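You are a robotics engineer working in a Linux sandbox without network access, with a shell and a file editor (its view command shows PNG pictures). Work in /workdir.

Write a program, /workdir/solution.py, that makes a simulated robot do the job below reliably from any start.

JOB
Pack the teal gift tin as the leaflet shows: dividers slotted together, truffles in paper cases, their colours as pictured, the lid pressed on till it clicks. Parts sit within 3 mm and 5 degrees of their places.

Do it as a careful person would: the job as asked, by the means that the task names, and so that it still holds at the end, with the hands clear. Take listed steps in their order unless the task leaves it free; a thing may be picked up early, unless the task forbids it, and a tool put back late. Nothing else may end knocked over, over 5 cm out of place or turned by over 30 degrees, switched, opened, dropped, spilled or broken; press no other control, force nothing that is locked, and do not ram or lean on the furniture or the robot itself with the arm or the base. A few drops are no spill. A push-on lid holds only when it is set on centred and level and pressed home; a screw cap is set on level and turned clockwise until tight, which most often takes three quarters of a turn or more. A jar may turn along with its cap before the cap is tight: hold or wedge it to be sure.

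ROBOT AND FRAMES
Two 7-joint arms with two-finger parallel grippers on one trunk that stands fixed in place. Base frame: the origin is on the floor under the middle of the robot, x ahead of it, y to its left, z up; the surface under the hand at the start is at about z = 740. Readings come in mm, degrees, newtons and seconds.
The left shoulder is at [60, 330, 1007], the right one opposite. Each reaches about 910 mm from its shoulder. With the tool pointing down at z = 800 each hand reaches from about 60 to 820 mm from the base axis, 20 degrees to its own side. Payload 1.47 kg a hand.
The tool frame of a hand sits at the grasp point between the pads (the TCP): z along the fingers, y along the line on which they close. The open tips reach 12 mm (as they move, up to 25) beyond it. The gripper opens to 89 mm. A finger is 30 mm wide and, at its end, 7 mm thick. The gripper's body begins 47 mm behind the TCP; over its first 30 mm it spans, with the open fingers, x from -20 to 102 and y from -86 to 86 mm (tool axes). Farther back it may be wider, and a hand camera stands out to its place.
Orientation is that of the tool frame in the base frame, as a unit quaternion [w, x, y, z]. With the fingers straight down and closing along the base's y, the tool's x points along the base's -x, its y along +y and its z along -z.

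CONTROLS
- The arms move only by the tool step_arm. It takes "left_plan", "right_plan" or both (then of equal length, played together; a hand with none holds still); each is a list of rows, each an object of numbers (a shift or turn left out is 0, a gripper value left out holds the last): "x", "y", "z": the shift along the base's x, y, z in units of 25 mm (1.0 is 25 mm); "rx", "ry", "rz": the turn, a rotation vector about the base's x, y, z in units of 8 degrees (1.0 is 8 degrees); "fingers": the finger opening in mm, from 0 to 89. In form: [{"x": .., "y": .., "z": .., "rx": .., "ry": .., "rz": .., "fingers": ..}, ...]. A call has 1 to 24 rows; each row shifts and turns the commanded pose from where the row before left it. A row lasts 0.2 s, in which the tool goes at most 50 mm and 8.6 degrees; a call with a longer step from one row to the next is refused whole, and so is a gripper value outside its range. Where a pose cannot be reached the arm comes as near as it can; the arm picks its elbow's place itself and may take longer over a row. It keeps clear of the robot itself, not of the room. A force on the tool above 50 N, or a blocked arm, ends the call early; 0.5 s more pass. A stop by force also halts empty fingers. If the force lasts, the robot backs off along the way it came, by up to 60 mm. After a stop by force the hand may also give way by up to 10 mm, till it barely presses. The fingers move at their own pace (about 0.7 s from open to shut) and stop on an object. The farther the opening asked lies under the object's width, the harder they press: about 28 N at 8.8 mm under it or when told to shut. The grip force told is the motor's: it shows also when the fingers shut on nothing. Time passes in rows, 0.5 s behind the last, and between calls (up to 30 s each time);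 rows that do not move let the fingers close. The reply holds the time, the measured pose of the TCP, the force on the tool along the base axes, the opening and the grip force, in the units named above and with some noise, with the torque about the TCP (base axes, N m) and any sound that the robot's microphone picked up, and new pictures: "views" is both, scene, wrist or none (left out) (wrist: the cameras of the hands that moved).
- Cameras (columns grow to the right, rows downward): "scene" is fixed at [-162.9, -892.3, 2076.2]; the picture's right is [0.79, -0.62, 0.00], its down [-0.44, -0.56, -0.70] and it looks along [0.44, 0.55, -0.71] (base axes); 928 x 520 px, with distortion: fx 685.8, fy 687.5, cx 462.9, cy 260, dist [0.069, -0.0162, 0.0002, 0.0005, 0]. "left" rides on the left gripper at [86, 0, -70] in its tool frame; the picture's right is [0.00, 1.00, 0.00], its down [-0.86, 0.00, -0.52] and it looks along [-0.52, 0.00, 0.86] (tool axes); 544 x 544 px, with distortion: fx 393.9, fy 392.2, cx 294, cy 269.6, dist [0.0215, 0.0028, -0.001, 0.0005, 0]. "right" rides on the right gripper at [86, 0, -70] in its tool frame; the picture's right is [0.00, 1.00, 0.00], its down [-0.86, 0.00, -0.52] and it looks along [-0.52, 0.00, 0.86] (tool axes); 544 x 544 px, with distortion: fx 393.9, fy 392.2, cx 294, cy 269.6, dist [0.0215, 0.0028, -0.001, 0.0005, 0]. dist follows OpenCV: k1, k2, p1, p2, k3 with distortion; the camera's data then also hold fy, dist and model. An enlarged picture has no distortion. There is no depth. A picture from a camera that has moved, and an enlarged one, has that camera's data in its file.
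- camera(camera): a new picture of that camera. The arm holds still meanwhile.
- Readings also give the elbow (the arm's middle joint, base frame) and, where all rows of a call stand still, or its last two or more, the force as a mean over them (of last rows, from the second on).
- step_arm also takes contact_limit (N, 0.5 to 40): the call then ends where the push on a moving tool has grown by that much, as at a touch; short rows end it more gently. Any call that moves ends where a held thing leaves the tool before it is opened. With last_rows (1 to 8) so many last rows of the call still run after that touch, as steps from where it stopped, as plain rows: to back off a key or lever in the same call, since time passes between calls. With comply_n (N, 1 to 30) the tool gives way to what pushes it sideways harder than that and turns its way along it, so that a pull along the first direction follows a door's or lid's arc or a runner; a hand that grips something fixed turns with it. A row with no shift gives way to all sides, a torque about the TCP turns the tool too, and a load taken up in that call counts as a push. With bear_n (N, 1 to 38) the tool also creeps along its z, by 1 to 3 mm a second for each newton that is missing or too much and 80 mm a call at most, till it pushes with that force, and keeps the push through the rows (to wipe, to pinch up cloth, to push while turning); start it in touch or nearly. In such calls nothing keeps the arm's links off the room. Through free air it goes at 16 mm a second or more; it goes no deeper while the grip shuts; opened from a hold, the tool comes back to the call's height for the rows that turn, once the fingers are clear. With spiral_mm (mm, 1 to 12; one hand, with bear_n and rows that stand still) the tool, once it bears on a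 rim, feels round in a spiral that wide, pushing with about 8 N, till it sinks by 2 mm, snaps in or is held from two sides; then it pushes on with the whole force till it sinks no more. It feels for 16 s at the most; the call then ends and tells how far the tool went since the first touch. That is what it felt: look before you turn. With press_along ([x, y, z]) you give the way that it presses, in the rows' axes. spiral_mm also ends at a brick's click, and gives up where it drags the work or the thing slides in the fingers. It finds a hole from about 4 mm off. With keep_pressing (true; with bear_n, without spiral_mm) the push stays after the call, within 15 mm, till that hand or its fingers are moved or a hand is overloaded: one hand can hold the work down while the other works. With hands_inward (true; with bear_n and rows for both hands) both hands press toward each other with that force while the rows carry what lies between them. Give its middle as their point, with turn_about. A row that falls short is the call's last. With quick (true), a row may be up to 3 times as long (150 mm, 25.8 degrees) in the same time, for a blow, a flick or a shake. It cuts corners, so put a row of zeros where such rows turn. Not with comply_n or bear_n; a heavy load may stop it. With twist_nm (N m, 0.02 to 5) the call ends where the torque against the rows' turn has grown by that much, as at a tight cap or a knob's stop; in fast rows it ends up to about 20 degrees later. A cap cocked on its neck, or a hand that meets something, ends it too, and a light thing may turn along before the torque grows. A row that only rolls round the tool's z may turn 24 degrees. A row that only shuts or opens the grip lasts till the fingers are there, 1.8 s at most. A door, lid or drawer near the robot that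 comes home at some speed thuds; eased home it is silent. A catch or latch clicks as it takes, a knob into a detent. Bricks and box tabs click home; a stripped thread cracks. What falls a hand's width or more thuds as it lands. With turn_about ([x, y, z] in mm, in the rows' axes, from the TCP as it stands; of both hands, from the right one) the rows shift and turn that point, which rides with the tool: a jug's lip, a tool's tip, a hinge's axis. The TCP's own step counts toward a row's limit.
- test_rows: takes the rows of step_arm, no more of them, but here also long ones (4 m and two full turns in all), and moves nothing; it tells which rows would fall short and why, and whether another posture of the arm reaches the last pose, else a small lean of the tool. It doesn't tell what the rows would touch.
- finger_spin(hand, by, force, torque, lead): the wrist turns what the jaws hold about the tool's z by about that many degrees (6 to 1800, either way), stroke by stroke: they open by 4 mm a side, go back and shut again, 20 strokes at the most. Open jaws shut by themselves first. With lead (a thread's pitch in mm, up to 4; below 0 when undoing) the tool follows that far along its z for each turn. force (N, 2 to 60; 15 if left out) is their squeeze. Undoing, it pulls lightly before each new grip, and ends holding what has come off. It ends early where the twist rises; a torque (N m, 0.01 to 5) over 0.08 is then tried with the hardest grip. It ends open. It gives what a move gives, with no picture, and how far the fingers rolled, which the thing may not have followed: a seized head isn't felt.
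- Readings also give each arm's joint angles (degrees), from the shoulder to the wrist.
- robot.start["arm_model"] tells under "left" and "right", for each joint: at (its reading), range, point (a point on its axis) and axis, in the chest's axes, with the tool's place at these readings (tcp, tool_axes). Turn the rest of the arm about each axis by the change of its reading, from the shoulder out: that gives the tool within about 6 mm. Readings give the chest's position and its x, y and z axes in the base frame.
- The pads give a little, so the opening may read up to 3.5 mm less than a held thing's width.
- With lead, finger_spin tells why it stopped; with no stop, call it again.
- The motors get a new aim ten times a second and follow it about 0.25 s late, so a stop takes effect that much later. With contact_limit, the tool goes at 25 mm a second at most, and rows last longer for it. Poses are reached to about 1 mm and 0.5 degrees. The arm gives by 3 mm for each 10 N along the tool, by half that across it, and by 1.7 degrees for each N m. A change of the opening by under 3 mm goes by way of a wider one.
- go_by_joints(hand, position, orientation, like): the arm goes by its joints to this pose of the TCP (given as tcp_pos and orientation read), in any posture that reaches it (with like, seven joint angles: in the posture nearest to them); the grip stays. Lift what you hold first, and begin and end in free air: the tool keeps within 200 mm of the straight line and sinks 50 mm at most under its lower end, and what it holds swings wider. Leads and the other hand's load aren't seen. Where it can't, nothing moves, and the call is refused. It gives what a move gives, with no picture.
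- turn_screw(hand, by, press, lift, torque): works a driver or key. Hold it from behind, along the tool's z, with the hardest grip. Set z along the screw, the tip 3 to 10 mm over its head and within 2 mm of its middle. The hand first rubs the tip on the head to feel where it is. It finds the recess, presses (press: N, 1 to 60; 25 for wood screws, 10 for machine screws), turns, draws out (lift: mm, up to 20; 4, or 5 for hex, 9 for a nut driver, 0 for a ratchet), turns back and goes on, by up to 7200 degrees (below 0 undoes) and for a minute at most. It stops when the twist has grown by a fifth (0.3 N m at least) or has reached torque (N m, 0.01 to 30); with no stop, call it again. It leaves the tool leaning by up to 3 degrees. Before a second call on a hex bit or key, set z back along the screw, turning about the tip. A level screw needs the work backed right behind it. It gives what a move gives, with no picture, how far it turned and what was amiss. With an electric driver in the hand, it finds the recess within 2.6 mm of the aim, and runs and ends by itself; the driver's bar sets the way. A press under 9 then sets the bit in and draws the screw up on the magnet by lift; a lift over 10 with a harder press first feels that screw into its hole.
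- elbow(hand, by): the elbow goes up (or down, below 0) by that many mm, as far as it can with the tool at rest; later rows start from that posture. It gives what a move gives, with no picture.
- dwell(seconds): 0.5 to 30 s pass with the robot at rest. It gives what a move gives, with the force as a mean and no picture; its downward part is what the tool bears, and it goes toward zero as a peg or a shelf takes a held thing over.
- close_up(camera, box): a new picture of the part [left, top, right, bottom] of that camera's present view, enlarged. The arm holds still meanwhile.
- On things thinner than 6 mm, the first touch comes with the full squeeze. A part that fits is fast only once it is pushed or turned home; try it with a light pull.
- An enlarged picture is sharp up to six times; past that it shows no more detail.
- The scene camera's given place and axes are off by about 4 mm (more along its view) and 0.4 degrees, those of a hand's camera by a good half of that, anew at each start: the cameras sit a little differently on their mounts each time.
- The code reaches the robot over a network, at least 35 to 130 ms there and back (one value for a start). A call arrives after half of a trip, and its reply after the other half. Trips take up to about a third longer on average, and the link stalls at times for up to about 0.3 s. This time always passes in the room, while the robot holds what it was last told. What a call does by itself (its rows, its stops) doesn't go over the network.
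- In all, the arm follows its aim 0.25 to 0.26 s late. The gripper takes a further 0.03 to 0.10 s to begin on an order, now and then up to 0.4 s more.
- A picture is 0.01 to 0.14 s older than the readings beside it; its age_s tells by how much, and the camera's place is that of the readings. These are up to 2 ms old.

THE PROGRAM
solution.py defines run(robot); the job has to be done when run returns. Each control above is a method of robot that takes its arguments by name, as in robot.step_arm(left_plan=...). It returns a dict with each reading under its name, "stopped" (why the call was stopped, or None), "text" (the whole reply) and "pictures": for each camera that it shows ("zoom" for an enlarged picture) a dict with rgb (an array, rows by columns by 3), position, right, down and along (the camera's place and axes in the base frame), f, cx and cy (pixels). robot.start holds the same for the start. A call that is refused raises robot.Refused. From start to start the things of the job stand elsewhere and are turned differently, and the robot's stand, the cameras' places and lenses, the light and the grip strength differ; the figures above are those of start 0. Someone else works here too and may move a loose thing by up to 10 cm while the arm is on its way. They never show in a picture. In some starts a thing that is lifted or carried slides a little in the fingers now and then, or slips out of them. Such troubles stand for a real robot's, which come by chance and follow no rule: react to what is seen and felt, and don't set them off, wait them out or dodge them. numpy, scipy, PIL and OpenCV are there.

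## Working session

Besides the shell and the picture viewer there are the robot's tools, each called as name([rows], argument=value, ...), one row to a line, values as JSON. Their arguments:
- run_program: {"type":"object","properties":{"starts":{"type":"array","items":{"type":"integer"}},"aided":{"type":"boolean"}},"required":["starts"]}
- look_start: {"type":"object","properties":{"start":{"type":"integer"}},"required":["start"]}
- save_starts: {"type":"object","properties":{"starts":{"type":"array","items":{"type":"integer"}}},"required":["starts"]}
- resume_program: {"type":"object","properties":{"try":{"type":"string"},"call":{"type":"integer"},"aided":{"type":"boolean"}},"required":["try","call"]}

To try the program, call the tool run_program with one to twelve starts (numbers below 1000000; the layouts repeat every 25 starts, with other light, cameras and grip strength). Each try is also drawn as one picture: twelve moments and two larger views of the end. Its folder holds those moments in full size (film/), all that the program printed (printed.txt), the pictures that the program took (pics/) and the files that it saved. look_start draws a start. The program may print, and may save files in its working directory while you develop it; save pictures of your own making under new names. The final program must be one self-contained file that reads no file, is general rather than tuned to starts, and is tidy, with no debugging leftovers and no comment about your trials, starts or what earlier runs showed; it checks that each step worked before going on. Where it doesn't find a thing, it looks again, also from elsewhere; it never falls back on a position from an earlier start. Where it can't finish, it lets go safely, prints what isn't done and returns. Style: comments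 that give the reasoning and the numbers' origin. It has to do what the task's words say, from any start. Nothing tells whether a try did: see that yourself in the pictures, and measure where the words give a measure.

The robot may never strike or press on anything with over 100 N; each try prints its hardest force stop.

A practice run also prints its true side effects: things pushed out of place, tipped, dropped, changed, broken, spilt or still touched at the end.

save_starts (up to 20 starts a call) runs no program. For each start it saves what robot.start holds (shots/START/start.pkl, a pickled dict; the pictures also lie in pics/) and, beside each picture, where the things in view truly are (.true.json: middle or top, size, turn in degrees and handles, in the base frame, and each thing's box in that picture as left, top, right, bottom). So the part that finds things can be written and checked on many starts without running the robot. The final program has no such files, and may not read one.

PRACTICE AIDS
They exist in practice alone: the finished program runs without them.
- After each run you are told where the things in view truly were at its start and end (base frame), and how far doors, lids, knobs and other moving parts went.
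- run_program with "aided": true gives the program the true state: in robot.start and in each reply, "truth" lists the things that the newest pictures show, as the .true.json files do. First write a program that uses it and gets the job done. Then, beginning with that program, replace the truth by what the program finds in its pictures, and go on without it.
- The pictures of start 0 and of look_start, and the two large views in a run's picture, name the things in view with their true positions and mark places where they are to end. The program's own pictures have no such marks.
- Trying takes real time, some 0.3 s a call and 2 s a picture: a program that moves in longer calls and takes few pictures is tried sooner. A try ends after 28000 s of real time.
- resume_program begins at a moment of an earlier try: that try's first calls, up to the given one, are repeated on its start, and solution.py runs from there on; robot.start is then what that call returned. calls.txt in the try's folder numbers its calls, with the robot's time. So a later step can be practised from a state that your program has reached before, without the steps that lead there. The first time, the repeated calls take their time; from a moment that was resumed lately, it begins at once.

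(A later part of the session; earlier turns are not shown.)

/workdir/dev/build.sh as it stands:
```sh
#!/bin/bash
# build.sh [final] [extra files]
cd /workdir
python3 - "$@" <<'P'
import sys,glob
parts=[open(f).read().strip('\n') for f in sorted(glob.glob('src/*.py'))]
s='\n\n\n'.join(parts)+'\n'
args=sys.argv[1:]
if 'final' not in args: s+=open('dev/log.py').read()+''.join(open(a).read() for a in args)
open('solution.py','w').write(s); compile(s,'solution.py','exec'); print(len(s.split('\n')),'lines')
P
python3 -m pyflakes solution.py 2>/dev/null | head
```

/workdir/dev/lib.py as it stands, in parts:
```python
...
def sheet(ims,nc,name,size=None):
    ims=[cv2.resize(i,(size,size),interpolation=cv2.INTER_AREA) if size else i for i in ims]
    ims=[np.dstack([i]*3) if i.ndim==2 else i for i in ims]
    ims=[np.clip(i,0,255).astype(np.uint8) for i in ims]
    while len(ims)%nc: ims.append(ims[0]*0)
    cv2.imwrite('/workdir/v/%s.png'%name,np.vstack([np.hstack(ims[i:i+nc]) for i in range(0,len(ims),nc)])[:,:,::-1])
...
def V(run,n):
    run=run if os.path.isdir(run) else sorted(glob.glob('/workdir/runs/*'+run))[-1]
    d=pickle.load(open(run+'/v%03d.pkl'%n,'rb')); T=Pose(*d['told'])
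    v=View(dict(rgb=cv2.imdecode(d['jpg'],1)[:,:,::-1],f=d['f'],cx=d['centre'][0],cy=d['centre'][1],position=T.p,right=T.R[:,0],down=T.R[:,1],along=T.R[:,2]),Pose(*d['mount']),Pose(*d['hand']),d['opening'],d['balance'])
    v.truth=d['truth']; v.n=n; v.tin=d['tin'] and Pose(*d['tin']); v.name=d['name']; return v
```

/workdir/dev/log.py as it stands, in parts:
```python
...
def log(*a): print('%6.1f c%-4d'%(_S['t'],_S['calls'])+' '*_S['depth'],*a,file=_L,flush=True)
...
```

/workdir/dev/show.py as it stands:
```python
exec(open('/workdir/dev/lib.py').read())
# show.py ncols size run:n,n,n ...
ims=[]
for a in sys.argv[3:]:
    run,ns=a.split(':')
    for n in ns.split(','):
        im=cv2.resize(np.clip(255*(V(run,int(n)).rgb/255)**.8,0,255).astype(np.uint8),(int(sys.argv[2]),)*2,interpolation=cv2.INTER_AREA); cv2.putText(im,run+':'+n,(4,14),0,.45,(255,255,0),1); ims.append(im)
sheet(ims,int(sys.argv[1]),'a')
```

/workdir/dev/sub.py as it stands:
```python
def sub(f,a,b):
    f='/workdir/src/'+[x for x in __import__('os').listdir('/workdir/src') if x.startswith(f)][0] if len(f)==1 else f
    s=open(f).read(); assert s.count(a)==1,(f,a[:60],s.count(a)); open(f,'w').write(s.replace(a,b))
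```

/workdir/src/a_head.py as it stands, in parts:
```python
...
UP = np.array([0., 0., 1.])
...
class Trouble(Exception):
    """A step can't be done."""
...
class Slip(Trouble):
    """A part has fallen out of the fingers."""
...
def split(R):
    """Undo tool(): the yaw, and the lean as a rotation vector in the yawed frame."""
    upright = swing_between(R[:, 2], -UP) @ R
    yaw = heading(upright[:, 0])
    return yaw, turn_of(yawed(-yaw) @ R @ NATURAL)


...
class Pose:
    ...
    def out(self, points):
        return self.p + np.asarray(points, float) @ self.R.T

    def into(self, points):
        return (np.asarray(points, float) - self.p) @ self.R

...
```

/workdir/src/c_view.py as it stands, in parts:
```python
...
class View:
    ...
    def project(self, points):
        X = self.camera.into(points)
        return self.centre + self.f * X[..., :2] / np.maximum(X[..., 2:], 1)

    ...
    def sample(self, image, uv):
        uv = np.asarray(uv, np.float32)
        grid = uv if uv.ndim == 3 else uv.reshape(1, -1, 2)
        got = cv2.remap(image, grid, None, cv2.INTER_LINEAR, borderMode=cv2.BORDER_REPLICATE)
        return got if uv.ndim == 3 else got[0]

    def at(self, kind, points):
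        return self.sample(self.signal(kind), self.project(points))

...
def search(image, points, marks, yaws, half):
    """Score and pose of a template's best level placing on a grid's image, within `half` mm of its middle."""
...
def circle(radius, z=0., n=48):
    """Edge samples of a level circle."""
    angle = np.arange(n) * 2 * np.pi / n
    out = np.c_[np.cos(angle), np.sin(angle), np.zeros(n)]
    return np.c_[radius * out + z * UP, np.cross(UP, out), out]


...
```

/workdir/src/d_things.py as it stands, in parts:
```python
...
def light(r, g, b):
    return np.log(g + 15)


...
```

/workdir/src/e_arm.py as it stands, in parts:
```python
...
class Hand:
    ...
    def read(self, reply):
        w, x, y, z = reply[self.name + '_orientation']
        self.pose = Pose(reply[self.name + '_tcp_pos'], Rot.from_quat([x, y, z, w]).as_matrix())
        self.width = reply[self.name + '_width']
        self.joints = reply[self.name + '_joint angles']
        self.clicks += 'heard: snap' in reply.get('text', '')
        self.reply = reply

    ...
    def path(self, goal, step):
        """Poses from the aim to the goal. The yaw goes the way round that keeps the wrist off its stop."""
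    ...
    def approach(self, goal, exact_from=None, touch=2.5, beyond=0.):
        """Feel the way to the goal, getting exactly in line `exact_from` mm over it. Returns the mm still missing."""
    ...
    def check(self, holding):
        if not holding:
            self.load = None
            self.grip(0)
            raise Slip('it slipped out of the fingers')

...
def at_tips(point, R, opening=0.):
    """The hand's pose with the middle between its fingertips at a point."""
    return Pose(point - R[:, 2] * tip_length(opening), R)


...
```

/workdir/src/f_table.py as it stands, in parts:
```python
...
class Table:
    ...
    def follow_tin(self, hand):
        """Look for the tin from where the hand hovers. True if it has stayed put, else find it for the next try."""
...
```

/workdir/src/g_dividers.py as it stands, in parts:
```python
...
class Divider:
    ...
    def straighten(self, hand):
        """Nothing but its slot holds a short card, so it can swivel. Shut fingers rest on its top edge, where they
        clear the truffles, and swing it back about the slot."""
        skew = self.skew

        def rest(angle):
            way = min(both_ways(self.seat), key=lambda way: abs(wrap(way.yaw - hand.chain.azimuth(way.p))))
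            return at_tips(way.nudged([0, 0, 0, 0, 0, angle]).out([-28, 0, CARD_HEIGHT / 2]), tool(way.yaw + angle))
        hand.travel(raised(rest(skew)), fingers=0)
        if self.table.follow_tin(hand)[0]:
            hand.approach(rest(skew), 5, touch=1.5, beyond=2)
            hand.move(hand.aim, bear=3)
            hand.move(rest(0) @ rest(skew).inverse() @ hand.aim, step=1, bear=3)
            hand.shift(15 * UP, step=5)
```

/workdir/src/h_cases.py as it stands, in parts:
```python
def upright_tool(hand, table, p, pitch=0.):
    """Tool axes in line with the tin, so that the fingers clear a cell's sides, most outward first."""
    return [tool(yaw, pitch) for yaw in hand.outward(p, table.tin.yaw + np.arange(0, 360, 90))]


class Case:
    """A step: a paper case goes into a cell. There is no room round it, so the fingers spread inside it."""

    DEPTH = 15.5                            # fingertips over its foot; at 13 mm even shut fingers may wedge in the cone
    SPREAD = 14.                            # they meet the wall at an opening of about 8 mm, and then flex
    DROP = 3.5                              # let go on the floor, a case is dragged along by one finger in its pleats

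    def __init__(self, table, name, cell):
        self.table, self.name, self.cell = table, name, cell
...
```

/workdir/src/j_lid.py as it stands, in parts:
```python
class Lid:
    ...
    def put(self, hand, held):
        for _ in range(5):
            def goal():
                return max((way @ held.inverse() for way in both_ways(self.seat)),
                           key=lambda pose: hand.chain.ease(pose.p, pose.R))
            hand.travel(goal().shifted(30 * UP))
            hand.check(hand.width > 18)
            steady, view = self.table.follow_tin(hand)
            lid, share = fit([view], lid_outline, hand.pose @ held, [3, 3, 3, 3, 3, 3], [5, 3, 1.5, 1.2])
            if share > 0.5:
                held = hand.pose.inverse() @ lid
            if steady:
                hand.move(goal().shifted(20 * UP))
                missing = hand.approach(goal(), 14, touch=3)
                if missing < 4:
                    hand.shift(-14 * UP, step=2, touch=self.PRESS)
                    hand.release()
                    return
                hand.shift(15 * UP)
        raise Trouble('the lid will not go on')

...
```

```bash
cd /workdir; for r in 32 1 13; do echo == $r; grep -A400 "> insert the first" runs/045_start$r/log.txt | grep  "> insert\|> take the\|> press\|push\|grip left 8\|grip left 11\|inspect\|!" | awk '/> take paper/{c=1} {print}' | grep -v "short by -\?[01]\.\|short by [45]\." | sed 's/TRUE tin.*true//' | cut -c1-150 | head -34; done
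```

```text
== 32
 203.4 c104  > insert the first short divider left <24.2,0.0,28.3 y0.0 t0.0>
 243.0 c126  = inspect  -> v028  [ 0.1 -0.2]); l[-1  0 19] y0 t0 s[25 -1 20] y1 t0
 243.0 c126  > press the first short divider left
 261.2 c137  = inspect  -> v030  [-0.3 -0.2]); l[ 0  0 19] y0 t0 s[26 -1 20] y1 t4
 265.5 c139  > take the second short divider left <671.3,374.1,771.0 y-89.4 t0.0>
 283.1 c148  > insert the second short divider left <24.6,0.0,28.3 y0.0 t0.0>
 304.9 c159   = push left tips [505.1 206.4 799.4] short by 21.5
 338.1 c179   = push left tips [506.9 209.8 785.6] short by 9.6
 347.5 c186  = inspect  -> v036  [-0.  0.]); l[ 1  0 20] y0 t0 s[-25   1  19] y0 t0 s[26  0 20] y1 t2
 347.5 c186  > press the second short divider left
 366.3 c197  = inspect  -> v038  [-0.  -0.3]); l[ 1  0 20] y0 t0 s[-26   1  19] y0 t1 s[26  0 20] y1 t2
 380.8 c204   = push left tips [640.8 487.1 762.7] short by 2.8
 404.5 c221  = inspect  -> v042  [-0.1  0.2]); l[ 1  0 20] y0 t0 s[-26   1  19] y0 t1 s[26  0 20] y1 t2 pa[-1  0  9]
 434.6 c243  = inspect  -> v045  [0.1 0.1]); l[ 1  0 20] y0 t0 s[-26   1  19] y0 t1 s[26  0 20] y1 t2 pa[ 1 -1  9]
 447.3 c249   = push left tips [481.8 452.9 769. ] short by -3.0
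 452.6 c253   = push left tips [482.5 453.4 762.9] short by 2.2
 491.0 c279  = inspect  -> v049  [-0.1  0.2]); l[ 1  0 20] y0 t0 s[-26   1  19] y0 t1 s[26  0 20] y1 t2 pa[-1  1 10] pa[ 1 -1  9]
 509.7 c290   = push left tips [505.1 530.9 762.5] short by 2.9
 535.9 c309  = inspect  -> v053  [-0.2 -0.1]); l[ 1  0 20] y0 t0 s[-26   1  19] y0 t1 s[26  0 20] y1 t2 pa[-1  1 10] pa[ 2  0 10] pa[ 1 -1  9]
 585.2 c342  = inspect  -> v057  [-0.   0.1]); l[ 1  0 20] y0 t0 s[-26   1  19] y0 t1 s[26  0 20] y1 t2 pa[-1  1 10] pa[0 1 9] pa[ 2  0 10] pa[ 1 -1  
 650.0 c371   = push left tips [593.7 374.  762.6] short by 2.9
 677.0 c390  = inspect  -> v063  [-0.2 -0. ]); l[ 1  0 20] y0 t0 s[-26   1  19] y0 t1 s[26  0 20] y1 t2 pa[-1  1 10] pa[0 1 9] pa[ 2  0 10] pa[-1 -1  
 705.8 c411  = inspect  -> v066  [-0.1  0.3]); l[ 1  0 20] y0 t0 s[-26   1  19] y0 t1 s[26  0 20] y1 t1 pa[-1  1 10] pa[0 1 9] pa[ 2  0 10] pa[-1  1  
 766.9 c439   = push left tips [496.1 303.6 762.8] short by 2.1
 801.5 c465  = inspect  -> v072  [-0.3  0. ]); l[ 1  0 20] y0 t0 s[-26   1  19] y0 t1 s[26  0 20] y1 t1 pa[-1  1 10] pa[-1  1 10] pa[0 1 9] pa[ 2  0 1
== 1
 337.2 c186  > insert the first short divider left <23.1,0.0,28.3 y0.0 t0.0>
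 363.1 c202   = push left tips [615.4  -9.6 803.6] short by 28.0
 394.3 c222  = inspect  -> v048  [-1.2 -0.1]); l[-1  1 20] y0 t0 s[25  1 19] y0 t0
 394.3 c222  > press the first short divider left
 416.2 c233  = inspect  -> v050  [-1.2  0. ]); l[-1  1 20] y0 t0 s[26  0 19] y0 t0
 422.5 c237  > take the second short divider left <768.1,160.6,771.0 y-89.3 t0.0>
 435.9 c243  > insert the second short divider left <23.7,0.0,28.3 y0.0 t0.0>
 467.2 c263   = push left tips [586.8 -53.6 794.5] short by 15.8
 496.9 c281  = inspect  -> v056  [-1.1 -0.2]); l[-1  1 19] y0 t0 s[-27   0  19] y0 t0 s[26  0 20] y0 t0
 496.9 c281  > press the second short divider left
 519.1 c292  = inspect  -> v058  [-1.1 -0.3]); l[-1 -1 20] y0 t0 s[-26   0  19] y0 t0 s[26  0 20] y0 t0
 530.4 c297   = push left tips [630.1  77.9 763.1] short by 2.1
 571.0 c327    = grip left 8 -> 7.80 0.0N
 577.3 c333  = inspect  -> v063  [-1.2 -0.3]); l[-1 -1 20] y0 t0 s[-26   0  20] y0 t0 s[26  0 19] y0 t0 pa[4 0 9]
 607.8 c356  = inspect  -> v066  [-1.  -0.5]); l[-1 -1 20] y0 t0 s[-26   0  20] y0 t0 s[26  0 19] y0 t0 pa[-1  1  9]
 652.2 c387  = inspect  -> v070  [-1.1 -0.3]); l[-1 -1 20] y0 t0 s[-26   0  20] y0 t0 s[26  0 19] y0 t0 pa[-1  1  9] pa[-1  1 10]
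 700.9 c419    = grip left 8 -> 7.90 0.0N
 710.3 c425    = grip left 11 -> 10.90 0.2N
 719.6 c431    = grip left 8 -> 8.00 0.1N
 737.0 c444  = inspect  -> v077  [-1.  -0.1]); l[-1 -1 19] y0 t0 s[-26   0  19] y0 t0 s[26  0 20] y0 t0 pa[-1  1 10] pa[-1  1  9]
 774.8 c469  = inspect  -> v081  [-1.1 -0.3]); l[-1 -1 19] y0 t0 s[-26   0  19] y0 t0 s[26  0 20] y0 t0 pa[-1  1 10] pa[-1  1  9] pa[ 0  1 10]
 813.9 c496  = inspect  -> v085  [-1.  -0.3]); l[-1 -1 19] y0 t0 s[-26   0  19] y0 t0 s[26  0 20] y0 t0 pa[-1  1  9] pa[-1  1  9] pa[ 0  1 10] pa[0 1 
 822.8 c500   = push left tips [543.8 158.7 774.8] short by 2.8
 827.1 c503   = push left tips [546.  158.1 762.1] short by 2.6
 847.1 c518  = inspect  -> v089  [-1. -0.]); l[-1 -1 20] y0 t0 s[-26   0  20] y0 t0 s[26  0 19] y0 t0 pa[-1  1  9] pa[-1  1  9] pa[0 1 9] pa[-1  2 10]
 875.6 c539  = inspect  -> v092  [-1.1 -0.1]); l[-1 -1 20] y0 t0 s[-26   0  20] y0 t0 s[26  0 19] y0 t0 pa[-1  1  9] pa[-1  1  9] pa[0 1 9] pa[-1  2 1
 943.2 c587   = push left tips [606.2 234.2 761.7] short by 2.5
 965.8 c604  = inspect  -> v108  [-1.  -0.4]); l[-1 -1 20] y0 t0 s[-26   0  20] y0 t0 s[26  0 19] y0 t0 pa[-1  1  9] pa[-1  1 10] pa[0 1 9] pa[0 0 9] 
== 13
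 214.3 c110  > insert the first short divider left <23.5,0.0,28.3 y0.0 t0.0>
 238.6 c123   = push left tips [545.5  68.2 800.2] short by 23.5
 271.8 c141  = inspect  -> v033  [-0.8  0.3]); l[ 0  0 19] y0 t0 s[25  0 20] y0 t0
 271.8 c141  > press the first short divider left
 291.8 c152  = inspect  -> v035  [-0.5  0.1]); l[ 0  0 19] y0 t0 s[26  0 20] y0 t2
 296.1 c154  > take the second short divider left <672.0,225.3,771.0 y-90.1 t0.0>
 311.6 c161  > insert the second short divider left <23.3,0.0,28.3 y0.0 t0.0>
 340.9 c178   = push left tips [494.  70. 791.] short by 14.2
 348.4 c183  = inspect  -> v039  [-0.7  0.3]); l[ 0  0 19] y0 t0 s[-26  -6  39] y0 t25 s[26  0 20] y0 t2
 348.4 c183  > press the second short divider left
 357.2 c188   = push left tips [493.8  79.2 793.5] short by 12.0
 361.3 c191   = push left tips [493.4  27.3 815.6] short by 34.2
 362.5 c192   > take the second short divider left <490.6,44.7,792.6 y87.8 t23.0>
 382.9 c205   > insert the second short divider left <20.7,0.0,37.3 y0.0 t23.0>
 418.6 c224  = inspect  -> v043  [-1.  -0.1]); l[-1  0 19] y0 t0 s[-26   0  19] y0 t0 s[26  0 20] y0 t0
 418.6 c224  > press the second short divider left
 439.3 c236  = inspect  -> v045  [-1.1 -0.2]); l[ 0  0 19] y0 t0 s[-26   0  19] y0 t1 s[26  0 20] y0 t0
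 455.7 c244   = push left tips [689.5 320.9 762.8] short by 2.8
 484.2 c264  = inspect  -> v049  [-1.1 -0.2]); l[ 0  0 19] y0 t0 s[-26   0  19] y0 t1 s[26  0 20] y0 t0 pa[-1  0  9]
 531.4 c295  = inspect  -> v053  [-1.2 -0.1]); l[ 0  0 19] y0 t0 s[-26   0  19] y0 t1 s[26  0 20] y0 t0 pa[-1  0  9] pa[-2  0  9]
 551.1 c306   = push left tips [597.2 364.7 762.5] short by 2.5
 579.8 c326  = inspect  -> v057  [-1.1 -0.2]); l[ 0  0 19] y0 t0 s[-26   0  19] y0 t1 s[26  0 20] y0 t0 pa[-2  0 10] pa[-1  0  9] pa[-2  0  9]
 606.0 c343  = inspect  -> v060  [-1. -0.]); l[ 0  0 19] y0 t0 s[-26   0  19] y0 t1 s[26  0 20] y0 t0 pa[-1  0 10] pa[-1  0  9] pa[-2  0  9]
 657.0 c376  = inspect  -> v064  [-1.3 -0.2]); l[ 0  0 19] y0 t0 s[-26   0  19] y0 t1 s[26  0 20] y0 t0 pa[-1 -1  9] pa[-1  0 10] pa[-1  0  9] pa[-2  
 675.5 c386   = push left tips [435.9 191.  761.8] short by 3.0
 711.0 c411  = inspect  -> v068  [-1.1 -0.1]); l[ 0  0 19] y0 t0 s[-26   0  19] y0 t1 s[26  0 20] y0 t0 pa[-1 -1  9] pa[-1  0 10] pa[ 0 -1 10] pa[-1  
 723.1 c416   = push left tips [455.9 355.7 762.7] short by 2.1
 753.4 c434    = grip left 8 -> 7.60 0.0N
 760.6 c440  = inspect  -> v073  [-1.  -0.2]); l[ 0  0 19] y0 t0 s[-26   0  19] y0 t1 s[26  0 20] y0 t0 pa[-1 -1  9] pa[-1  0 10] pa[ 0 -1 10] pa[-1  
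 789.5 c459  = inspect  -> v076  [-1. -0.]); l[ 0  0 19] y0 t0 s[-26   0  19] y0 t1 s[26  0 20] y0 t0 pa[-1 -1  9] pa[-1  0 10] pa[ 0 -1 10] pa[-1  0 
```

```bash
cd /workdir; awk '$1>652 && $1<776' runs/045_start1/log.txt | sed 's/TRUE tin.*true//' | cut -c1-170; rm -f v/a.png; python3 dev/show.py 4 330 045_start1:72,73,74,75,76,77,78,79
```

```text
 652.2 c387  = inspect  -> v070  [-1.1 -0.3]); l[-1 -1 20] y0 t0 s[-26   0  20] y0 t0 s[26  0 19] y0 t0 pa[-1  1  9] pa[-1  1 10]
 652.2 c387  = done paper case 2 v070 True [-0.9 -0.3] t0
 652.2 c387  = done paper case 3 v070 False None
 652.2 c387  > take paper case 3
 656.9 c389   = fit_case (v071) (<611.7,314.1,753.5 y0.0 t0.0> 0.95) TRUE paper case [612.0, 314.0, 763.0] y62.0 t0
 662.0 c391   = push left tips [610.6 313.4 772.5] short by 0.5
 670.7 c398   = push left tips [612.1 313.3 761.4] short by 0.9
 670.7 c398   = approach left <611.7,314.1,784.3 y-30.3 t0.0> 12 -> 1.44 err [ 0.3 -0.8]
 672.1 c399   = grip left 14.00 -> 14.20 0.0N
 675.2 c401  = take -> left 
 675.2 c401  > put paper case 3 left
 682.4 c407   = follow_tin  left -> (True v072) <614.1,-39.5,753.5 y59.6 t0.0> TRUE short divider [628.0, -17.0, 773.0] y-31.0 t0
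 691.8 c413   = approach left <617.9,18.8,802.8 y-30.4 t0.0> 5 -> -0.66 err [-0.4  1.3]
 691.8 c413   > let_go paper case 3 left
 693.1 c414    = grip left 0 -> 0.20 22.4N
 699.6 c418    = approach left <618.2,19.2,798.4 y-30.4 t0.0> -> 0.82 err [0.  0.4]
 700.9 c419    = grip left 8 -> 7.90 0.0N
 702.3 c420    = grip left 0 -> 0.00 22.9N
 708.9 c424    = approach left <618.2,19.2,798.4 y-30.4 t0.0> -> 1.52 err [-0.2  0.9]
 710.3 c425    = grip left 11 -> 10.90 0.2N
 711.6 c426    = grip left 0 -> 0.00 22.5N
 718.2 c430    = approach left <618.2,19.2,798.4 y-30.4 t0.0> -> 1.62 err [-0.7 -1.4]
 719.6 c431    = grip left 8 -> 8.00 0.1N
 721.0 c432    = grip left 0 -> 0.00 22.6N
 727.6 c436    = approach left <618.2,19.2,798.4 y-30.4 t0.0> -> 0.82 err [-1.9 -0.2]
 728.9 c437    = grip left 14.00 -> 14.10 0.0N
 730.3 c438    = grip left 0 -> 0.00 22.9N
 737.0 c444  = inspect  -> v077  [-1.  -0.1]); l[-1 -1 19] y0 t0 s[-26   0  19] y0 t0 s[26  0 20] y0 t0 pa[-1  1 10] pa[-1  1  9]
 737.0 c444  = done paper case 3 v077 False None
 737.0 c444  > take paper case 3
 741.7 c446   = fit_case (v078) (<726.6,305.8,753.5 y-0.0 t0.0> 0.96) TRUE paper case [727.0, 306.0, 763.0] y166.0 t0
 746.8 c448   = push left tips [726.6 307.1 772.8] short by 0.8
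 755.5 c455   = push left tips [728.5 305.7 762. ] short by 1.3
 755.5 c455   = approach left <726.6,305.8,784.3 y-30.3 t0.0> 12 -> 2.04 err [ 1.9 -0.2]
 756.9 c456   = grip left 14.00 -> 14.80 0.0N
 760.0 c458  = take -> left 
 760.0 c458  > put paper case 3 left
 764.0 c461   = follow_tin  left -> (True v079) <613.9,-39.1,753.5 y59.7 t0.0> TRUE paper case [617.0, 19.0, 834.0] y167.0 t0
 768.6 c463   = approach left <617.6,19.2,802.8 y-30.3 t0.0> 5 -> 0.04 err [-0.   0.3]
 768.6 c463   > let_go paper case 3 left
 770.0 c464    = grip left 0 -> 0.10 21.2N
 774.8 c469  = inspect  -> v081  [-1.1 -0.3]); l[-1 -1 19] y0 t0 s[-26   0  19] y0 t0 s[26  0 20] y0 t0 pa[-1  1 10] pa[-1  1  9] pa[ 0  1 10]
 774.8 c469  = done paper case 3 v081 True [-0.7  0.3] t0
 774.8 c469  = done paper case 4 v081 False None
 774.8 c469  > take paper case 4
```

View /workdir/v/a.png

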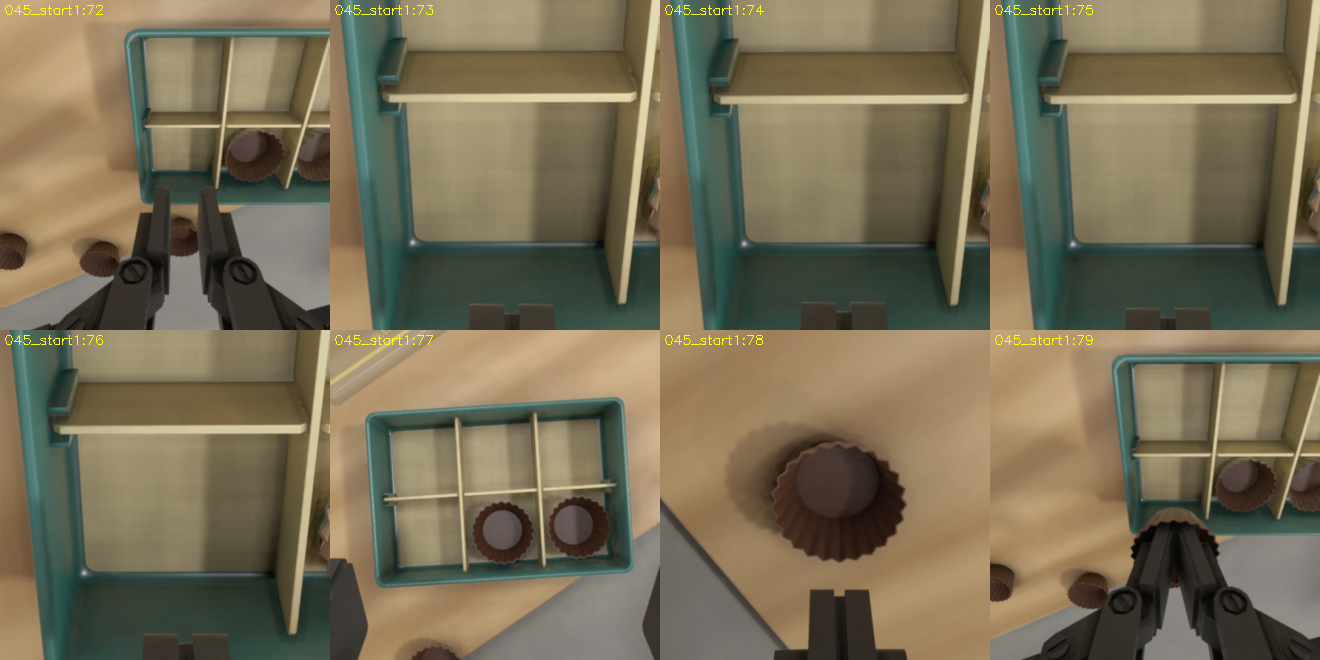

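```bash
cd /workdir; cat > dev/t_x.py <<'P'
exec(open('/workdir/dev/lib.py').read())
import re
rows=[]
for f in sorted(glob.glob('runs/03[5-9]*/log.txt')+glob.glob('runs/04*/log.txt')):
    cur=None
    for l in open(f):
        m=re.search(r'> (\w+) (paper case (\d))?',l)
        if m and m.group(1) in('put','centre','take','insert','press','nudge','straighten'): cur=(m.group(1),int(m.group(3))) if m.group(3) and m.group(1)!='take' else None
        m=re.search(r'follow_tin  (\w+) -> \(True v(\d+)\)',l)
        if m and cur and cur[0]=='put':
            v=V(os.path.dirname(f),int(m.group(2)))
            held=any('case' in t['name'] and np.linalg.norm(v.hand.into(t['centre'])-[0,0,30])<10 for t in v.truth)
            # the gap between the spread fingers
            P=v.hand.out([[x,y,22] for x in (-6,0,6,12) for y in (-3,0,3)])
            g=v.sample(v.rgb,v.project(P))[:,1]
            rows.append((round(float(np.percentile(g,75))),round(float(g.max())),held,f.split('/')[1],int(m.group(2))))
rows.sort(); print(len(rows),rows[:3],rows[len(rows)//2],rows[-14:]); print([r for r in rows if not r[2]])
ims=[]
for r in rows[-11:]+rows[:1]:
    v=V(r[3],r[4]); u=v.project(v.hand.out([0,0,22])).astype(int); im=np.clip(v.rgb,0,255).astype(np.uint8).copy()
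    for q in v.project(v.hand.out([[x,y,22] for x in (-6,0,6,12) for y in (-3,0,3)])): cv2.circle(im,tuple(int(a) for a in q),1,(255,0,255),-1)
    ims.append(cv2.copyMakeBorder(im,0,150,0,0,0)[u[1]-130:u[1]+130,u[0]-130:u[0]+130])
sheet(ims,6,'a',220)
P
rm -f v/a.png; python3 dev/t_x.py
```

```text
192 [(4, 7, True, '041_start47', 55), (4, 16, True, '041_start30', 57), (5, 6, True, '039_start16', 51)] (11, 16, True, '041_start44', 54) [(22, 41, True, '038_start10', 50), (23, 25, True, '039_start6', 53), (23, 31, True, '039_start6', 56), (26, 29, True, '041_start42', 70), (26, 31, True, '039_start16', 62), (28, 40, True, '039_start6', 62), (31, 34, False, '038_start20', 48), (44, 46, False, '041_start49', 58), (45, 48, False, '041_start42', 67), (83, 98, False, '045_start1', 72), (106, 108, False, '041_start36', 40), (112, 124, False, '041_start46', 43), (118, 126, False, '038_start23', 48), (132, 140, False, '039_start6', 59)]
[(31, 34, False, '038_start20', 48), (44, 46, False, '041_start49', 58), (45, 48, False, '041_start42', 67), (83, 98, False, '045_start1', 72), (106, 108, False, '041_start36', 40), (112, 124, False, '041_start46', 43), (118, 126, False, '038_start23', 48), (132, 140, False, '039_start6', 59)]
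```

View /workdir/v/a.png

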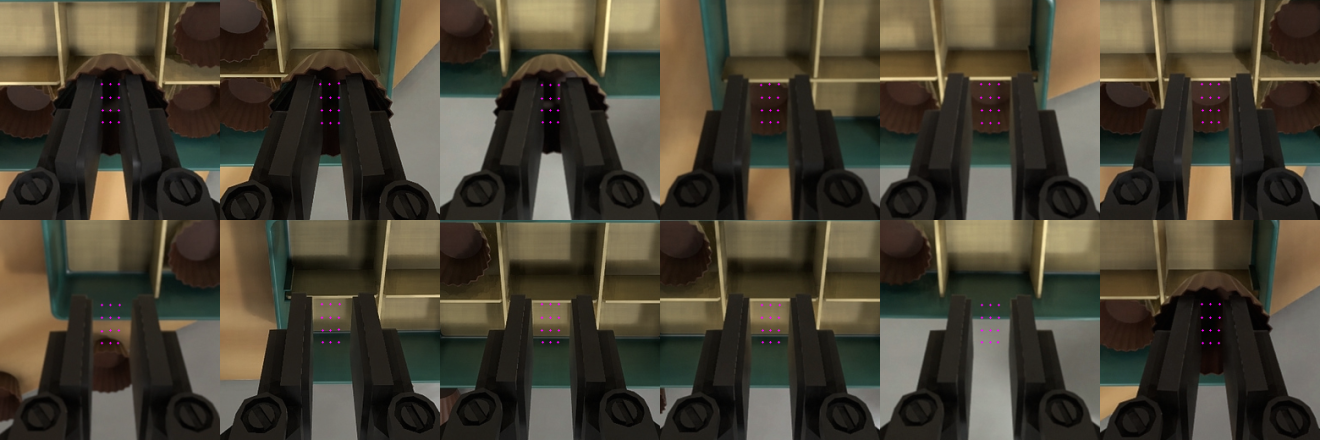

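```bash
cd /workdir; cat > dev/t_x.py <<'P'
exec(open('/workdir/dev/lib.py').read())
import re
H=[];E=[]
for f in sorted(glob.glob('runs/03[5-9]*/log.txt')+glob.glob('runs/04[0-2]*/log.txt')):
    cur=None; L=open(f).read().split('\n')
    for i,l in enumerate(L):
        m=re.search(r'> (\w+) (paper case (\d))?',l)
        if m and m.group(1) in('put','centre','take','insert','press','nudge','straighten'): cur=(m.group(1),int(m.group(3))) if m.group(3) and m.group(1)!='take' else None
        m=re.search(r'follow_tin  (\w+) -> \(True v(\d+)\)',l)
        if m and cur and cur[0]=='put':
            v=V(os.path.dirname(f),int(m.group(2)))
            held=any('case' in t['name'] and np.linalg.norm(v.hand.into(t['centre'])-[0,0,30])<10 for t in v.truth)
            pts={'gap':[[x,0,22] for x in (-6,0,6,12)],'side':[[x,s*y,21] for x,y in ((12,13),(6,16),(9,15)) for s in (1,-1)],'dome':[[19,y,27] for y in (-6,-3,0,3,6)],'front':[[x,y,21] for x,y in((18,0),(18,3),(18,-3))]}
            r=[np.median(v.sample(v.rgb,v.project(v.hand.out(p)))[:,1]) for p in pts.values()]+[v.at(plum,v.hand.out(pts['dome'])).mean(),np.mean(v.at(light,v.hand.out(pts['gap']+pts['side']+pts['front'])))]
            (H if held else E).append(r)
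            if not held:
                print(f, [x[:140] for x in L[i-5:i] if 'fit_case' in x or 'approach' in x or 'grip' in x])
                c=[x for x in L[i-9:i] if 'fit_case' in x][-1]; p=np.array(eval('['+re.search(r'<([^ ]*)',c).group(1)+']'))
                for k in range(v.n+1,v.n+30):
                    try: T=[t for t in V(os.path.dirname(f),k).truth if 'case' in t['name'] and np.linalg.norm(np.array(t['centre'])-p)<70]
                    except: break
                    if T: print('   ->',[(t['centre'],t['tilt']) for t in T]); break
print(np.percentile(H,[0,1,50,99,100],axis=0)); print(np.array(E))
P
python3 dev/t_x.py
```

```text
runs/038_start20/log.txt [' 445.9 c242   = fit_case (v047) (<697.4,363.2,753.5 y0.0 t0.0> 0.93) TRUE paper case [697.0, 363.0, 763.0] y-91.0 t0', ' 460.1 c251   = approach left <697.4,363.2,793.3 y23.1 t0.0> 6.50 -> -0.16 err [-0.7  0.3]', ' 461.5 c252   = grip left 14.00 -> 14.40 0.0N']
runs/038_start23/log.txt [' 447.8 c261   = fit_case (v047) (<441.9,209.3,753.5 y0.0 t0.0> 0.98) TRUE paper case [442.0, 209.0, 763.0] y108.0 t0', ' 460.0 c269   = approach left <441.9,209.3,793.3 y-0.1 t0.0> 6.50 -> -0.46 err [-0.1  0.5]', ' 461.3 c270   = grip left 14.00 -> 14.10 0.0N']
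   -> [([478.0, 162.0, 763.0], 0)]
runs/039_start6/log.txt [' 541.5 c312   = fit_case (v058) (<518.1,260.7,753.5 y0.0 t0.0> 0.96) TRUE paper case [518.0, 261.0, 763.0] y89.0 t0', ' 550.2 c317   = approach left <518.1,260.7,793.3 y8.5 t0.0> 6.50 -> -0.56 err [-0.1 -0.1]', ' 551.6 c318   = grip left 14.00 -> 13.80 0.0N']
runs/041_start36/log.txt [' 334.2 c184   = fit_case (v039) (<618.0,343.7,753.5 y-0.0 t0.0> 0.91) TRUE paper case [618.0, 344.0, 763.0] y-164.0 t0', ' 341.9 c188   = approach left <618.0,343.7,793.3 y-1.2 t0.0> 6.50 -> 0.44 err [-0.  0.]', ' 343.3 c189   = grip left 14.00 -> 13.90 0.1N']
   -> [([582.0, 394.0, 763.0], 0)]
runs/041_start42/log.txt [' 703.7 c416   = fit_case (v066) (<487.3,369.7,753.5 y0.0 t0.0> 0.95) TRUE paper case [487.0, 369.0, 763.0] y-40.0 t0', ' 711.4 c420   = approach left <487.3,369.7,793.3 y7.1 t0.0> 6.50 -> -0.26 err [-0.8 -0. ]', ' 712.7 c421   = grip left 14.00 -> 13.90 0.0N']
runs/041_start46/log.txt [' 389.1 c213   = fit_case (v042) (<536.0,324.9,753.5 y0.0 t0.0> 0.97) TRUE paper case [536.0, 325.0, 763.0] y-16.0 t0', ' 396.0 c216   = approach left <536.0,324.9,793.3 y0.4 t0.0> 6.50 -> 0.34 err [ 0.  -0.9]', ' 397.5 c217   = grip left 14.00 -> 13.80 0.0N']
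   -> [([591.0, 285.0, 763.0], 0)]
runs/041_start49/log.txt [' 541.2 c307   = fit_case (v057) (<594.2,330.8,753.5 y-0.0 t0.0> 0.95) TRUE paper case [595.0, 331.0, 763.0] y-82.0 t0', ' 552.2 c313   = approach left <594.2,330.8,793.3 y-26.9 t0.0> 6.50 -> 1.34 err [0.8 0.7]', ' 553.6 c314   = grip left 14.00 -> 13.70 0.1N']
[[ 2.07  2.38 45.39  2.66 -0.24  2.91]
 [ 2.38  2.61 47.85  3.01 -0.23  2.91]
 [ 4.06  3.77 64.18  6.81 -0.18  3.01]
 [ 8.8   7.96 83.29 20.14 -0.05  3.2 ]
 [ 9.29 11.73 90.43 20.9  -0.04  3.23]]
[[ 29.55  32.74  57.1   77.02  -0.32   4.15]
 [ 96.73  34.54  46.94  61.03  -0.45   4.34]
 [110.63  43.1   39.33  53.25  -0.59   4.41]
 [ 89.07  35.34  47.7   53.82  -0.42   4.26]
 [ 39.1   38.77  86.01 107.62  -0.24   4.31]
 [ 91.26  40.95  38.16  56.09  -0.48   4.32]
 [ 40.14  47.77  64.42  78.29  -0.39   4.22]]
```

```bash
cd /workdir; python3 - <<'P'
exec(open('dev/sub.py').read())
sub('h','''            if self.table.follow_tin(hand)[0]:
                R = upright_tool(hand, self.table, self.seat)[0]
                if hand.approach(at_tips(self.seat + (self.DEPTH + self.DROP) * UP, R), 5, touch=2) < 4:''','''            steady, view = self.table.follow_tin(hand)
            hand.check(holds_case(view))
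            if steady:
                R = upright_tool(hand, self.table, self.seat)[0]
                if hand.approach(at_tips(self.seat + (self.DEPTH + self.DROP) * UP, R), 5, touch=2) < 4:''')
sub('h','''class Case:''','''def holds_case(view):
    """A case is too light to be felt, but its inside shows black round and between the fingers: 10 against 50 or more."""
    points = [[x, y, 21] for x, y in ((6, -16), (12, -13), (18, 0), (12, 13), (6, 16), (0, 0), (8, 0))]
    return view.at(light, view.hand.out(points)).mean() < light(25, 25, 25)


class Case:''')
sub('e',"raise Slip('it slipped out of the fingers')","raise Trouble('the fingers are empty')")
P
grep -n "Slip" src/*.py
sed -i 's/np.mean(v.at(light,v.hand.out(pts\[.gap.\]+pts\[.side.\]+pts\[.front.\])))/v.at(light, v.hand.out([[x, y, 21] for x, y in ((6, -16), (12, -13), (18, 0), (12, 13), (6, 16), (0, 0), (8, 0))])).mean()/; s/^            if not held:/            if False:/' dev/t_x.py; python3 dev/t_x.py; python3 -c "import numpy as np; print(np.log(40))"
```

```text
src/a_head.py:18:class Slip(Trouble):
[[ 2.07  2.38 45.39  2.66 -0.24  2.89]
 [ 2.38  2.61 47.85  3.01 -0.23  2.89]
 [ 4.06  3.77 64.18  6.81 -0.18  2.97]
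 [ 8.8   7.96 83.29 20.14 -0.05  3.14]
 [ 9.29 11.73 90.43 20.9  -0.04  3.19]]
[[ 29.55  32.74  57.1   77.02  -0.32   4.08]
 [ 96.73  34.54  46.94  61.03  -0.45   4.35]
 [110.63  43.1   39.33  53.25  -0.59   4.46]
 [ 89.07  35.34  47.7   53.82  -0.42   4.24]
 [ 39.1   38.77  86.01 107.62  -0.24   4.25]
 [ 91.26  40.95  38.16  56.09  -0.48   4.39]
 [ 40.14  47.77  64.42  78.29  -0.39   4.21]]
3.6888794541139363
```

```bash
cd /workdir; python3 - <<'P'
exec(open('dev/sub.py').read())
sub('a','''class Slip(Trouble):
    """A part has fallen out of the fingers."""


''','')
sub('h','round and between the fingers: 10 against 50 or more.','round the fingers: a grey level of 10, else over 40.')
P
for f in runs/039*/log.txt runs/041*/log.txt; do grep "= inspect" $f | tail -1 | sed 's/.*true//' | cut -c1-250 | sed "s|^|${f:5:11} |"; done; ls runs/041_start28 | grep -v pkl; cat runs/041_start28/calls.txt | tail -2 | cut -c1-200
```

```text
039_start0/  [0.7 0.5]); l[ 1  0 20] y0 t0 s[26 -1 20] y0 t0 s[-25   0  19] y0 t0 pa[ 0 -1 10] da[ 1  0 18] pa[0 0 9] co[ 1  0 17] pa[0 0 9] pi[ 1  0 17] pa[ 0  0 10] pi[ 0  0 18] pa[1 0 9] co[ 0  0 18] pa[ 0 -1 10] da[ 1  1 17]
039_start12  [ 0.4 -0.6]); l[ 1 -1 19] y0 t0 s[26  0 19] y0 t0 s[-25   0  20] y0 t0 pa[5 4 9] pa[ 0 -1  9] pa[ 0  0 10] pi[ 0  0 18] pa[ 0  0 10] pa[0 0 9] co[ 0 -1 17] pa[ 0  0 10] da[ 6  4 17]
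039_start14  [ 1.  -0.5]); l[ 1  0 19] y0 t0 s[-25   0  20] y0 t0 s[27  0 19] y0 t0 pa[0 2 9] da[ 0  0 18] pa[ 0  0 10] co[ 0  0 17] pa[ 0  0 10] pi[ 0  1 17] pa[-1  0 10] pi[ 0  0 18] pa[1 0 9] co[ 0  0 18] pa[0 1 9] da[ 0  0 17]
039_start16  [-0.3  0.3]); l[ 0  0 19] y0 t0 s[-26   0  19] y0 t0 s[25  0 20] y0 t0 pa[-1  0 10] da[ 0 -1 17] pa[-1 -1  9] co[ 0  0 17] pa[1 0 9] pi[-1 -1 17] pa[-1  1 10] pi[ 0  0 18] pa[-1  0 10] co[ 0 -1 18] pa[ 0 -1  9] da[ 0  1 18]
039_start19  [-0.1 -1. ]); l[-1  0 20] y0 t0 s[26  0 19] y7 t3 s[-27   1  20] y-3 t0 pa[ 0  0 10] da[-2  0 18] pa[-6  3 10] co[-6  4 18] pa[0 0 9] pi[ 1 -1 18] pa[-1  0 10] pa[0 1 9] co[ 1 -1 17] pa[ 1 -1 10] da[ 1  0 17]
039_start2/  [ 0.5 -0.3]); l[ 0  0 19] y0 t0 s[-26   0  20] y0 t0 s[26  0 19] y0 t1 pa[-1  0 10] da[-1  0 18] pa[0 0 9] co[ 0  1 17] pa[0 0 9] pi[ 1  0 18] pa[ 0  0 10] pi[ 0  0 17] pa[ 2  1 10] co[-1  0 18] pa[0 0 9] da[ 0  0 17]
039_start24  [ 0.5 -0.3]); l[-1  0 19] y0 t0 s[25  0 19] y0 t0 s[-26   0  20] y0 t0 pa[0 0 9] da[ 0  0 17] pa[1 0 9] co[-1  1 18] pa[0 0 9] pi[ 0 -2 18] pa[-1  1 10] pa[-4 -2 10] pa[-1 -1 10] da[-4 -2 18]
039_start4/  [-0.1 -1.1]); l[ 1  0 19] y0 t0 s[-25   0  20] y0 t1 s[26  0 19] y0 t0 pa[-1  0  9] da[ 1 -2 18] pa[ 1 -1  9] co[ 0  0 18] pa[-1  0 10] pi[ 1 -2 18] pa[ 1 -1 10] pi[ 0 -1 17] pa[ 0 -1  9] co[ 1 -2 17] pa[ 1 -1 10] da[ 0  0 17]
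039_start6/  [ 0.7 -1.5]); l[ 1  1 19] y0 t0 s[-25   1  20] y0 t0 s[26  0 19] y0 t2 pa[ 0  0 10] da[ 0 -1 18] pa[1 0 9] co[ 2  1 18] pa[1 0 9] pi[ 2  0 18] pa[ 1 -1  9] pi[ 1  1 17] pa[ 2  0 10] co[ 1  0 17] pa[ 1  0 10] da[ 1  0 17]
039_start8/  [-0.1  0.4]); l[-1  0 19] y0 t0 s[-26   0  19] y0 t1 s[26  0 20] y0 t0 pa[ 0 -1  9] da[-1 -1 18] pa[ 0  0 10] co[-1 -1 17] pa[ 0 -1 10] pi[-1  0 18] pa[0 0 9] pi[-1 -1 17] pa[-1  0  9] co[-1  0 18] pa[ 0 -1 10] da[ 0  0 17]
041_start28  [ 0.5 -0.3]); l[-1  0 19] y0 t0 s[-26  -1  19] y0 t0 s[26 -1 20] y0 t0 pa[-1  0 10] da[-1 -1 17] pa[0 1 9] co[ 0  0 17] pa[ 0 -1 10] pi[-1  0 18] pa[ 0 -1 10] pi[ 0  0 17] pa[ 0 -1  9] co[ 0 -1 18] pa[0 0 9] da[ 1  0 18]
041_start30  [0.2 0.1]); l[ 1  0 19] y0 t0 s[-26   0  20] y1 t1 s[26  1 19] y0 t3 pa[ 0  0 10] da[ 0  1 18] pa[-1  0  9] co[-1  1 17] pa[0 1 9] pi[ 0  1 18] pa[-1  0  9] pi[-1  0 17] pa[-1  0 10] co[ 1 -1 18] pa[ 0  1 10] da[ 0  1 17]
041_start32  [ 0.3 -0.5]); l[ 1  0 20] y0 t0 s[27 -9 40] y0 t26
041_start36  [-0.3 -0.1]); l[ 1  0 19] y0 t0 s[-25   0  20] y0 t0 s[26  0 19] y1 t0 pa[0 1 9] da[ 1 -1 18] pa[ 0 -1  9] co[ 0  0 17] pa[ 0 -1 10] pi[ 1  0 17] pa[ 1 -1 10] pi[ 1 -1 18] pa[0 0 9] co[ 2  0 18] pa[ 1 -1 10] da[ 0  0 17]
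041_start37  [-0.4 -0.5]); l[ 0  0 19] y0 t0 s[-26   0  19] y0 t0 s[26 -1 20] y0 t2 pa[-1  1 10] da[ 0  0 17] pa[-1  0  9] co[ 1  0 18] pa[0 0 9] pi[ 0  0 17] pa[ 1 -1 10] pi[-1 -2 18] pa[-1 -2 10] co[ 1 -1 17] pa[0 0 9] da[ 1  0 18]
041_start38  [0.2 0.2]); l[ 1  0 20] y0 t0 s[-25   0  19] y0 t0 s[27  0 20] y0 t2 pa[ 1 -1  9] da[ 1  0 18] pa[ 0  0 10] co[ 1 -1 17] pa[ 0  0 10] pi[ 1 -1 18] pa[0 0 9] pi[ 0 -1 17] pa[1 0 9] co[ 0 -1 18] pa[ 1 -1 10] da[ 1 -1 17]
041_start40  [-0.3 -0. ]); l[ 0  0 19] y0 t0 s[-26   0  20] y-1 t0 s[26  0 19] y0 t2 pa[-4 -1 24]t34 pa[ 0  1 10] pa[-1 -1 10]
041_start42  [-0.2  0.1]); l[ 0  0 19] y0 t0 s[-26   0  20] y0 t0 s[26  0 19] y-1 t0 pa[ 0  0 10] da[-1 -1 18] pa[1 0 9] co[-1  0 18] pa[1 1 9] pi[ 0 -1 17] pa[1 0 9] pi[ 0  1 18] pa[ 0  1 10] co[ 1 -1 17] pa[-2 -2 10] da[ 1  0 17]
041_start44  [ 0.1 -0.5]); l[ 1  1 19] y0 t0 s[26  1 19] y0 t0 s[-25   1  20] y0 t0 pa[ 1  1 10] da[ 1  1 18] pa[0 1 9] co[ 0  1 18] pa[1 0 9] pi[ 1  0 18] pa[ 1  0 10] pi[ 1 -1 17] pa[0 1 9] co[ 1  0 17] pa[-1  0 10] da[ 1  1 17]
041_start46  [ 0.  -0.3]); l[ 0  0 19] y0 t0 s[-26   0  20] y0 t1 s[26  1 19] y0 t0 pa[0 0 9] da[ 0  0 18] pa[0 0 9] co[ 1  0 18] pa[ 0  0 10] pi[-1  0 17] pa[ 0  0 10] pi[ 0 -1 18] pa[0 0 9] co[ 0  0 17] pa[-1  0 10] da[ 0  1 17]
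041_start47  [0.2 0.4]); l[ 1  0 20] y0 t0 s[-26  -1  19] y0 t0 s[27  0 20] y0 t0 pa[1 0 9] da[ 0  1 18] pa[0 0 9] co[ 2  1 17] pa[ 0  0 10] pi[ 0  1 17] pa[-1  1  9] pi[ 1  2 18] pa[ 1  0 10] co[ 0  1 18] pa[ 0 -1 10] da[ 0  1 17]
041_start49  [-0.9 -0.1]); l[ 0  0 19] y0 t0 s[-27   0  19] y0 t0 s[25 -1 20] y0 t0 pa[ 0  0 10] da[-1  0 17] pa[-1  1 10] co[ 0  1 17] pa[ 0  0 10] pi[-1  1 17] pa[-1  0  9] pi[ 0  1 18] pa[-1  0  9] co[-1  0 18] pa[0 0 9] da[-1  1 18]
calls.txt
film
film.png
log.txt
pics
printed.txt
solution.py
646 1057.5 s go_by_joints
647 1058.6 s step_arm
```

```bash
cd /workdir; python3 - <<'P'
s=open('src/a_head.py').read()
s='''"""Pack the gift tin: three dividers, six paper cases, six truffles and the lid.

The hand cameras find everything: first in a survey of the table, then close up by fitting a part's outline to the
picture's edges. Between any two actions the tin is inspected, and the first step that doesn't show as done is
worked on, so a part that has slipped, or has been moved by someone, is simply looked for again.
Lengths are in mm and angles in degrees, in the base frame unless told otherwise.
"""
'''+s
open('src/a_head.py','w').write(s)
P
dev/build.sh final; python3 - <<'P'
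import ast,re,collections
s=open('/workdir/solution.py').read(); t=ast.parse(s)
names=collections.Counter(re.findall(r'[A-Za-z_]\w*',s))
for n in ast.walk(t):
    if isinstance(n,(ast.FunctionDef,ast.ClassDef)) and names[n.name]<2: print('unused',n.name)
    if isinstance(n,ast.Name) and isinstance(n.ctx,ast.Store) and names[n.id]<2: print('unused var',n.id,n.lineno)
    if isinstance(n,ast.Attribute) and isinstance(n.ctx,ast.Store) and names[n.attr]<2: print('unused attr',n.attr)
    if isinstance(n,ast.FunctionDef):
        used={x.id for x in ast.walk(n) if isinstance(x,ast.Name) and isinstance(x.ctx,ast.Load)}
        for x in ast.walk(n):
            if isinstance(x,ast.Name) and isinstance(x.ctx,ast.Store) and x.id not in used and x.id!='_': print('unused local',n.name,x.id)
        for a in n.args.args:
            if a.arg not in used and a.arg!='self': print('unused arg',n.name,a.arg)
print(max(map(len,s.split('\n'))), sum(len(l)>120 for l in s.split('\n')))
P
cp solution.py /tmp/final_v1.py
```

```text
1863 lines
unused arg green_lead b
unused arg light r
unused arg light b
unused arg lid_outline eye
unused __matmul__
unused arg done view
140 24
```

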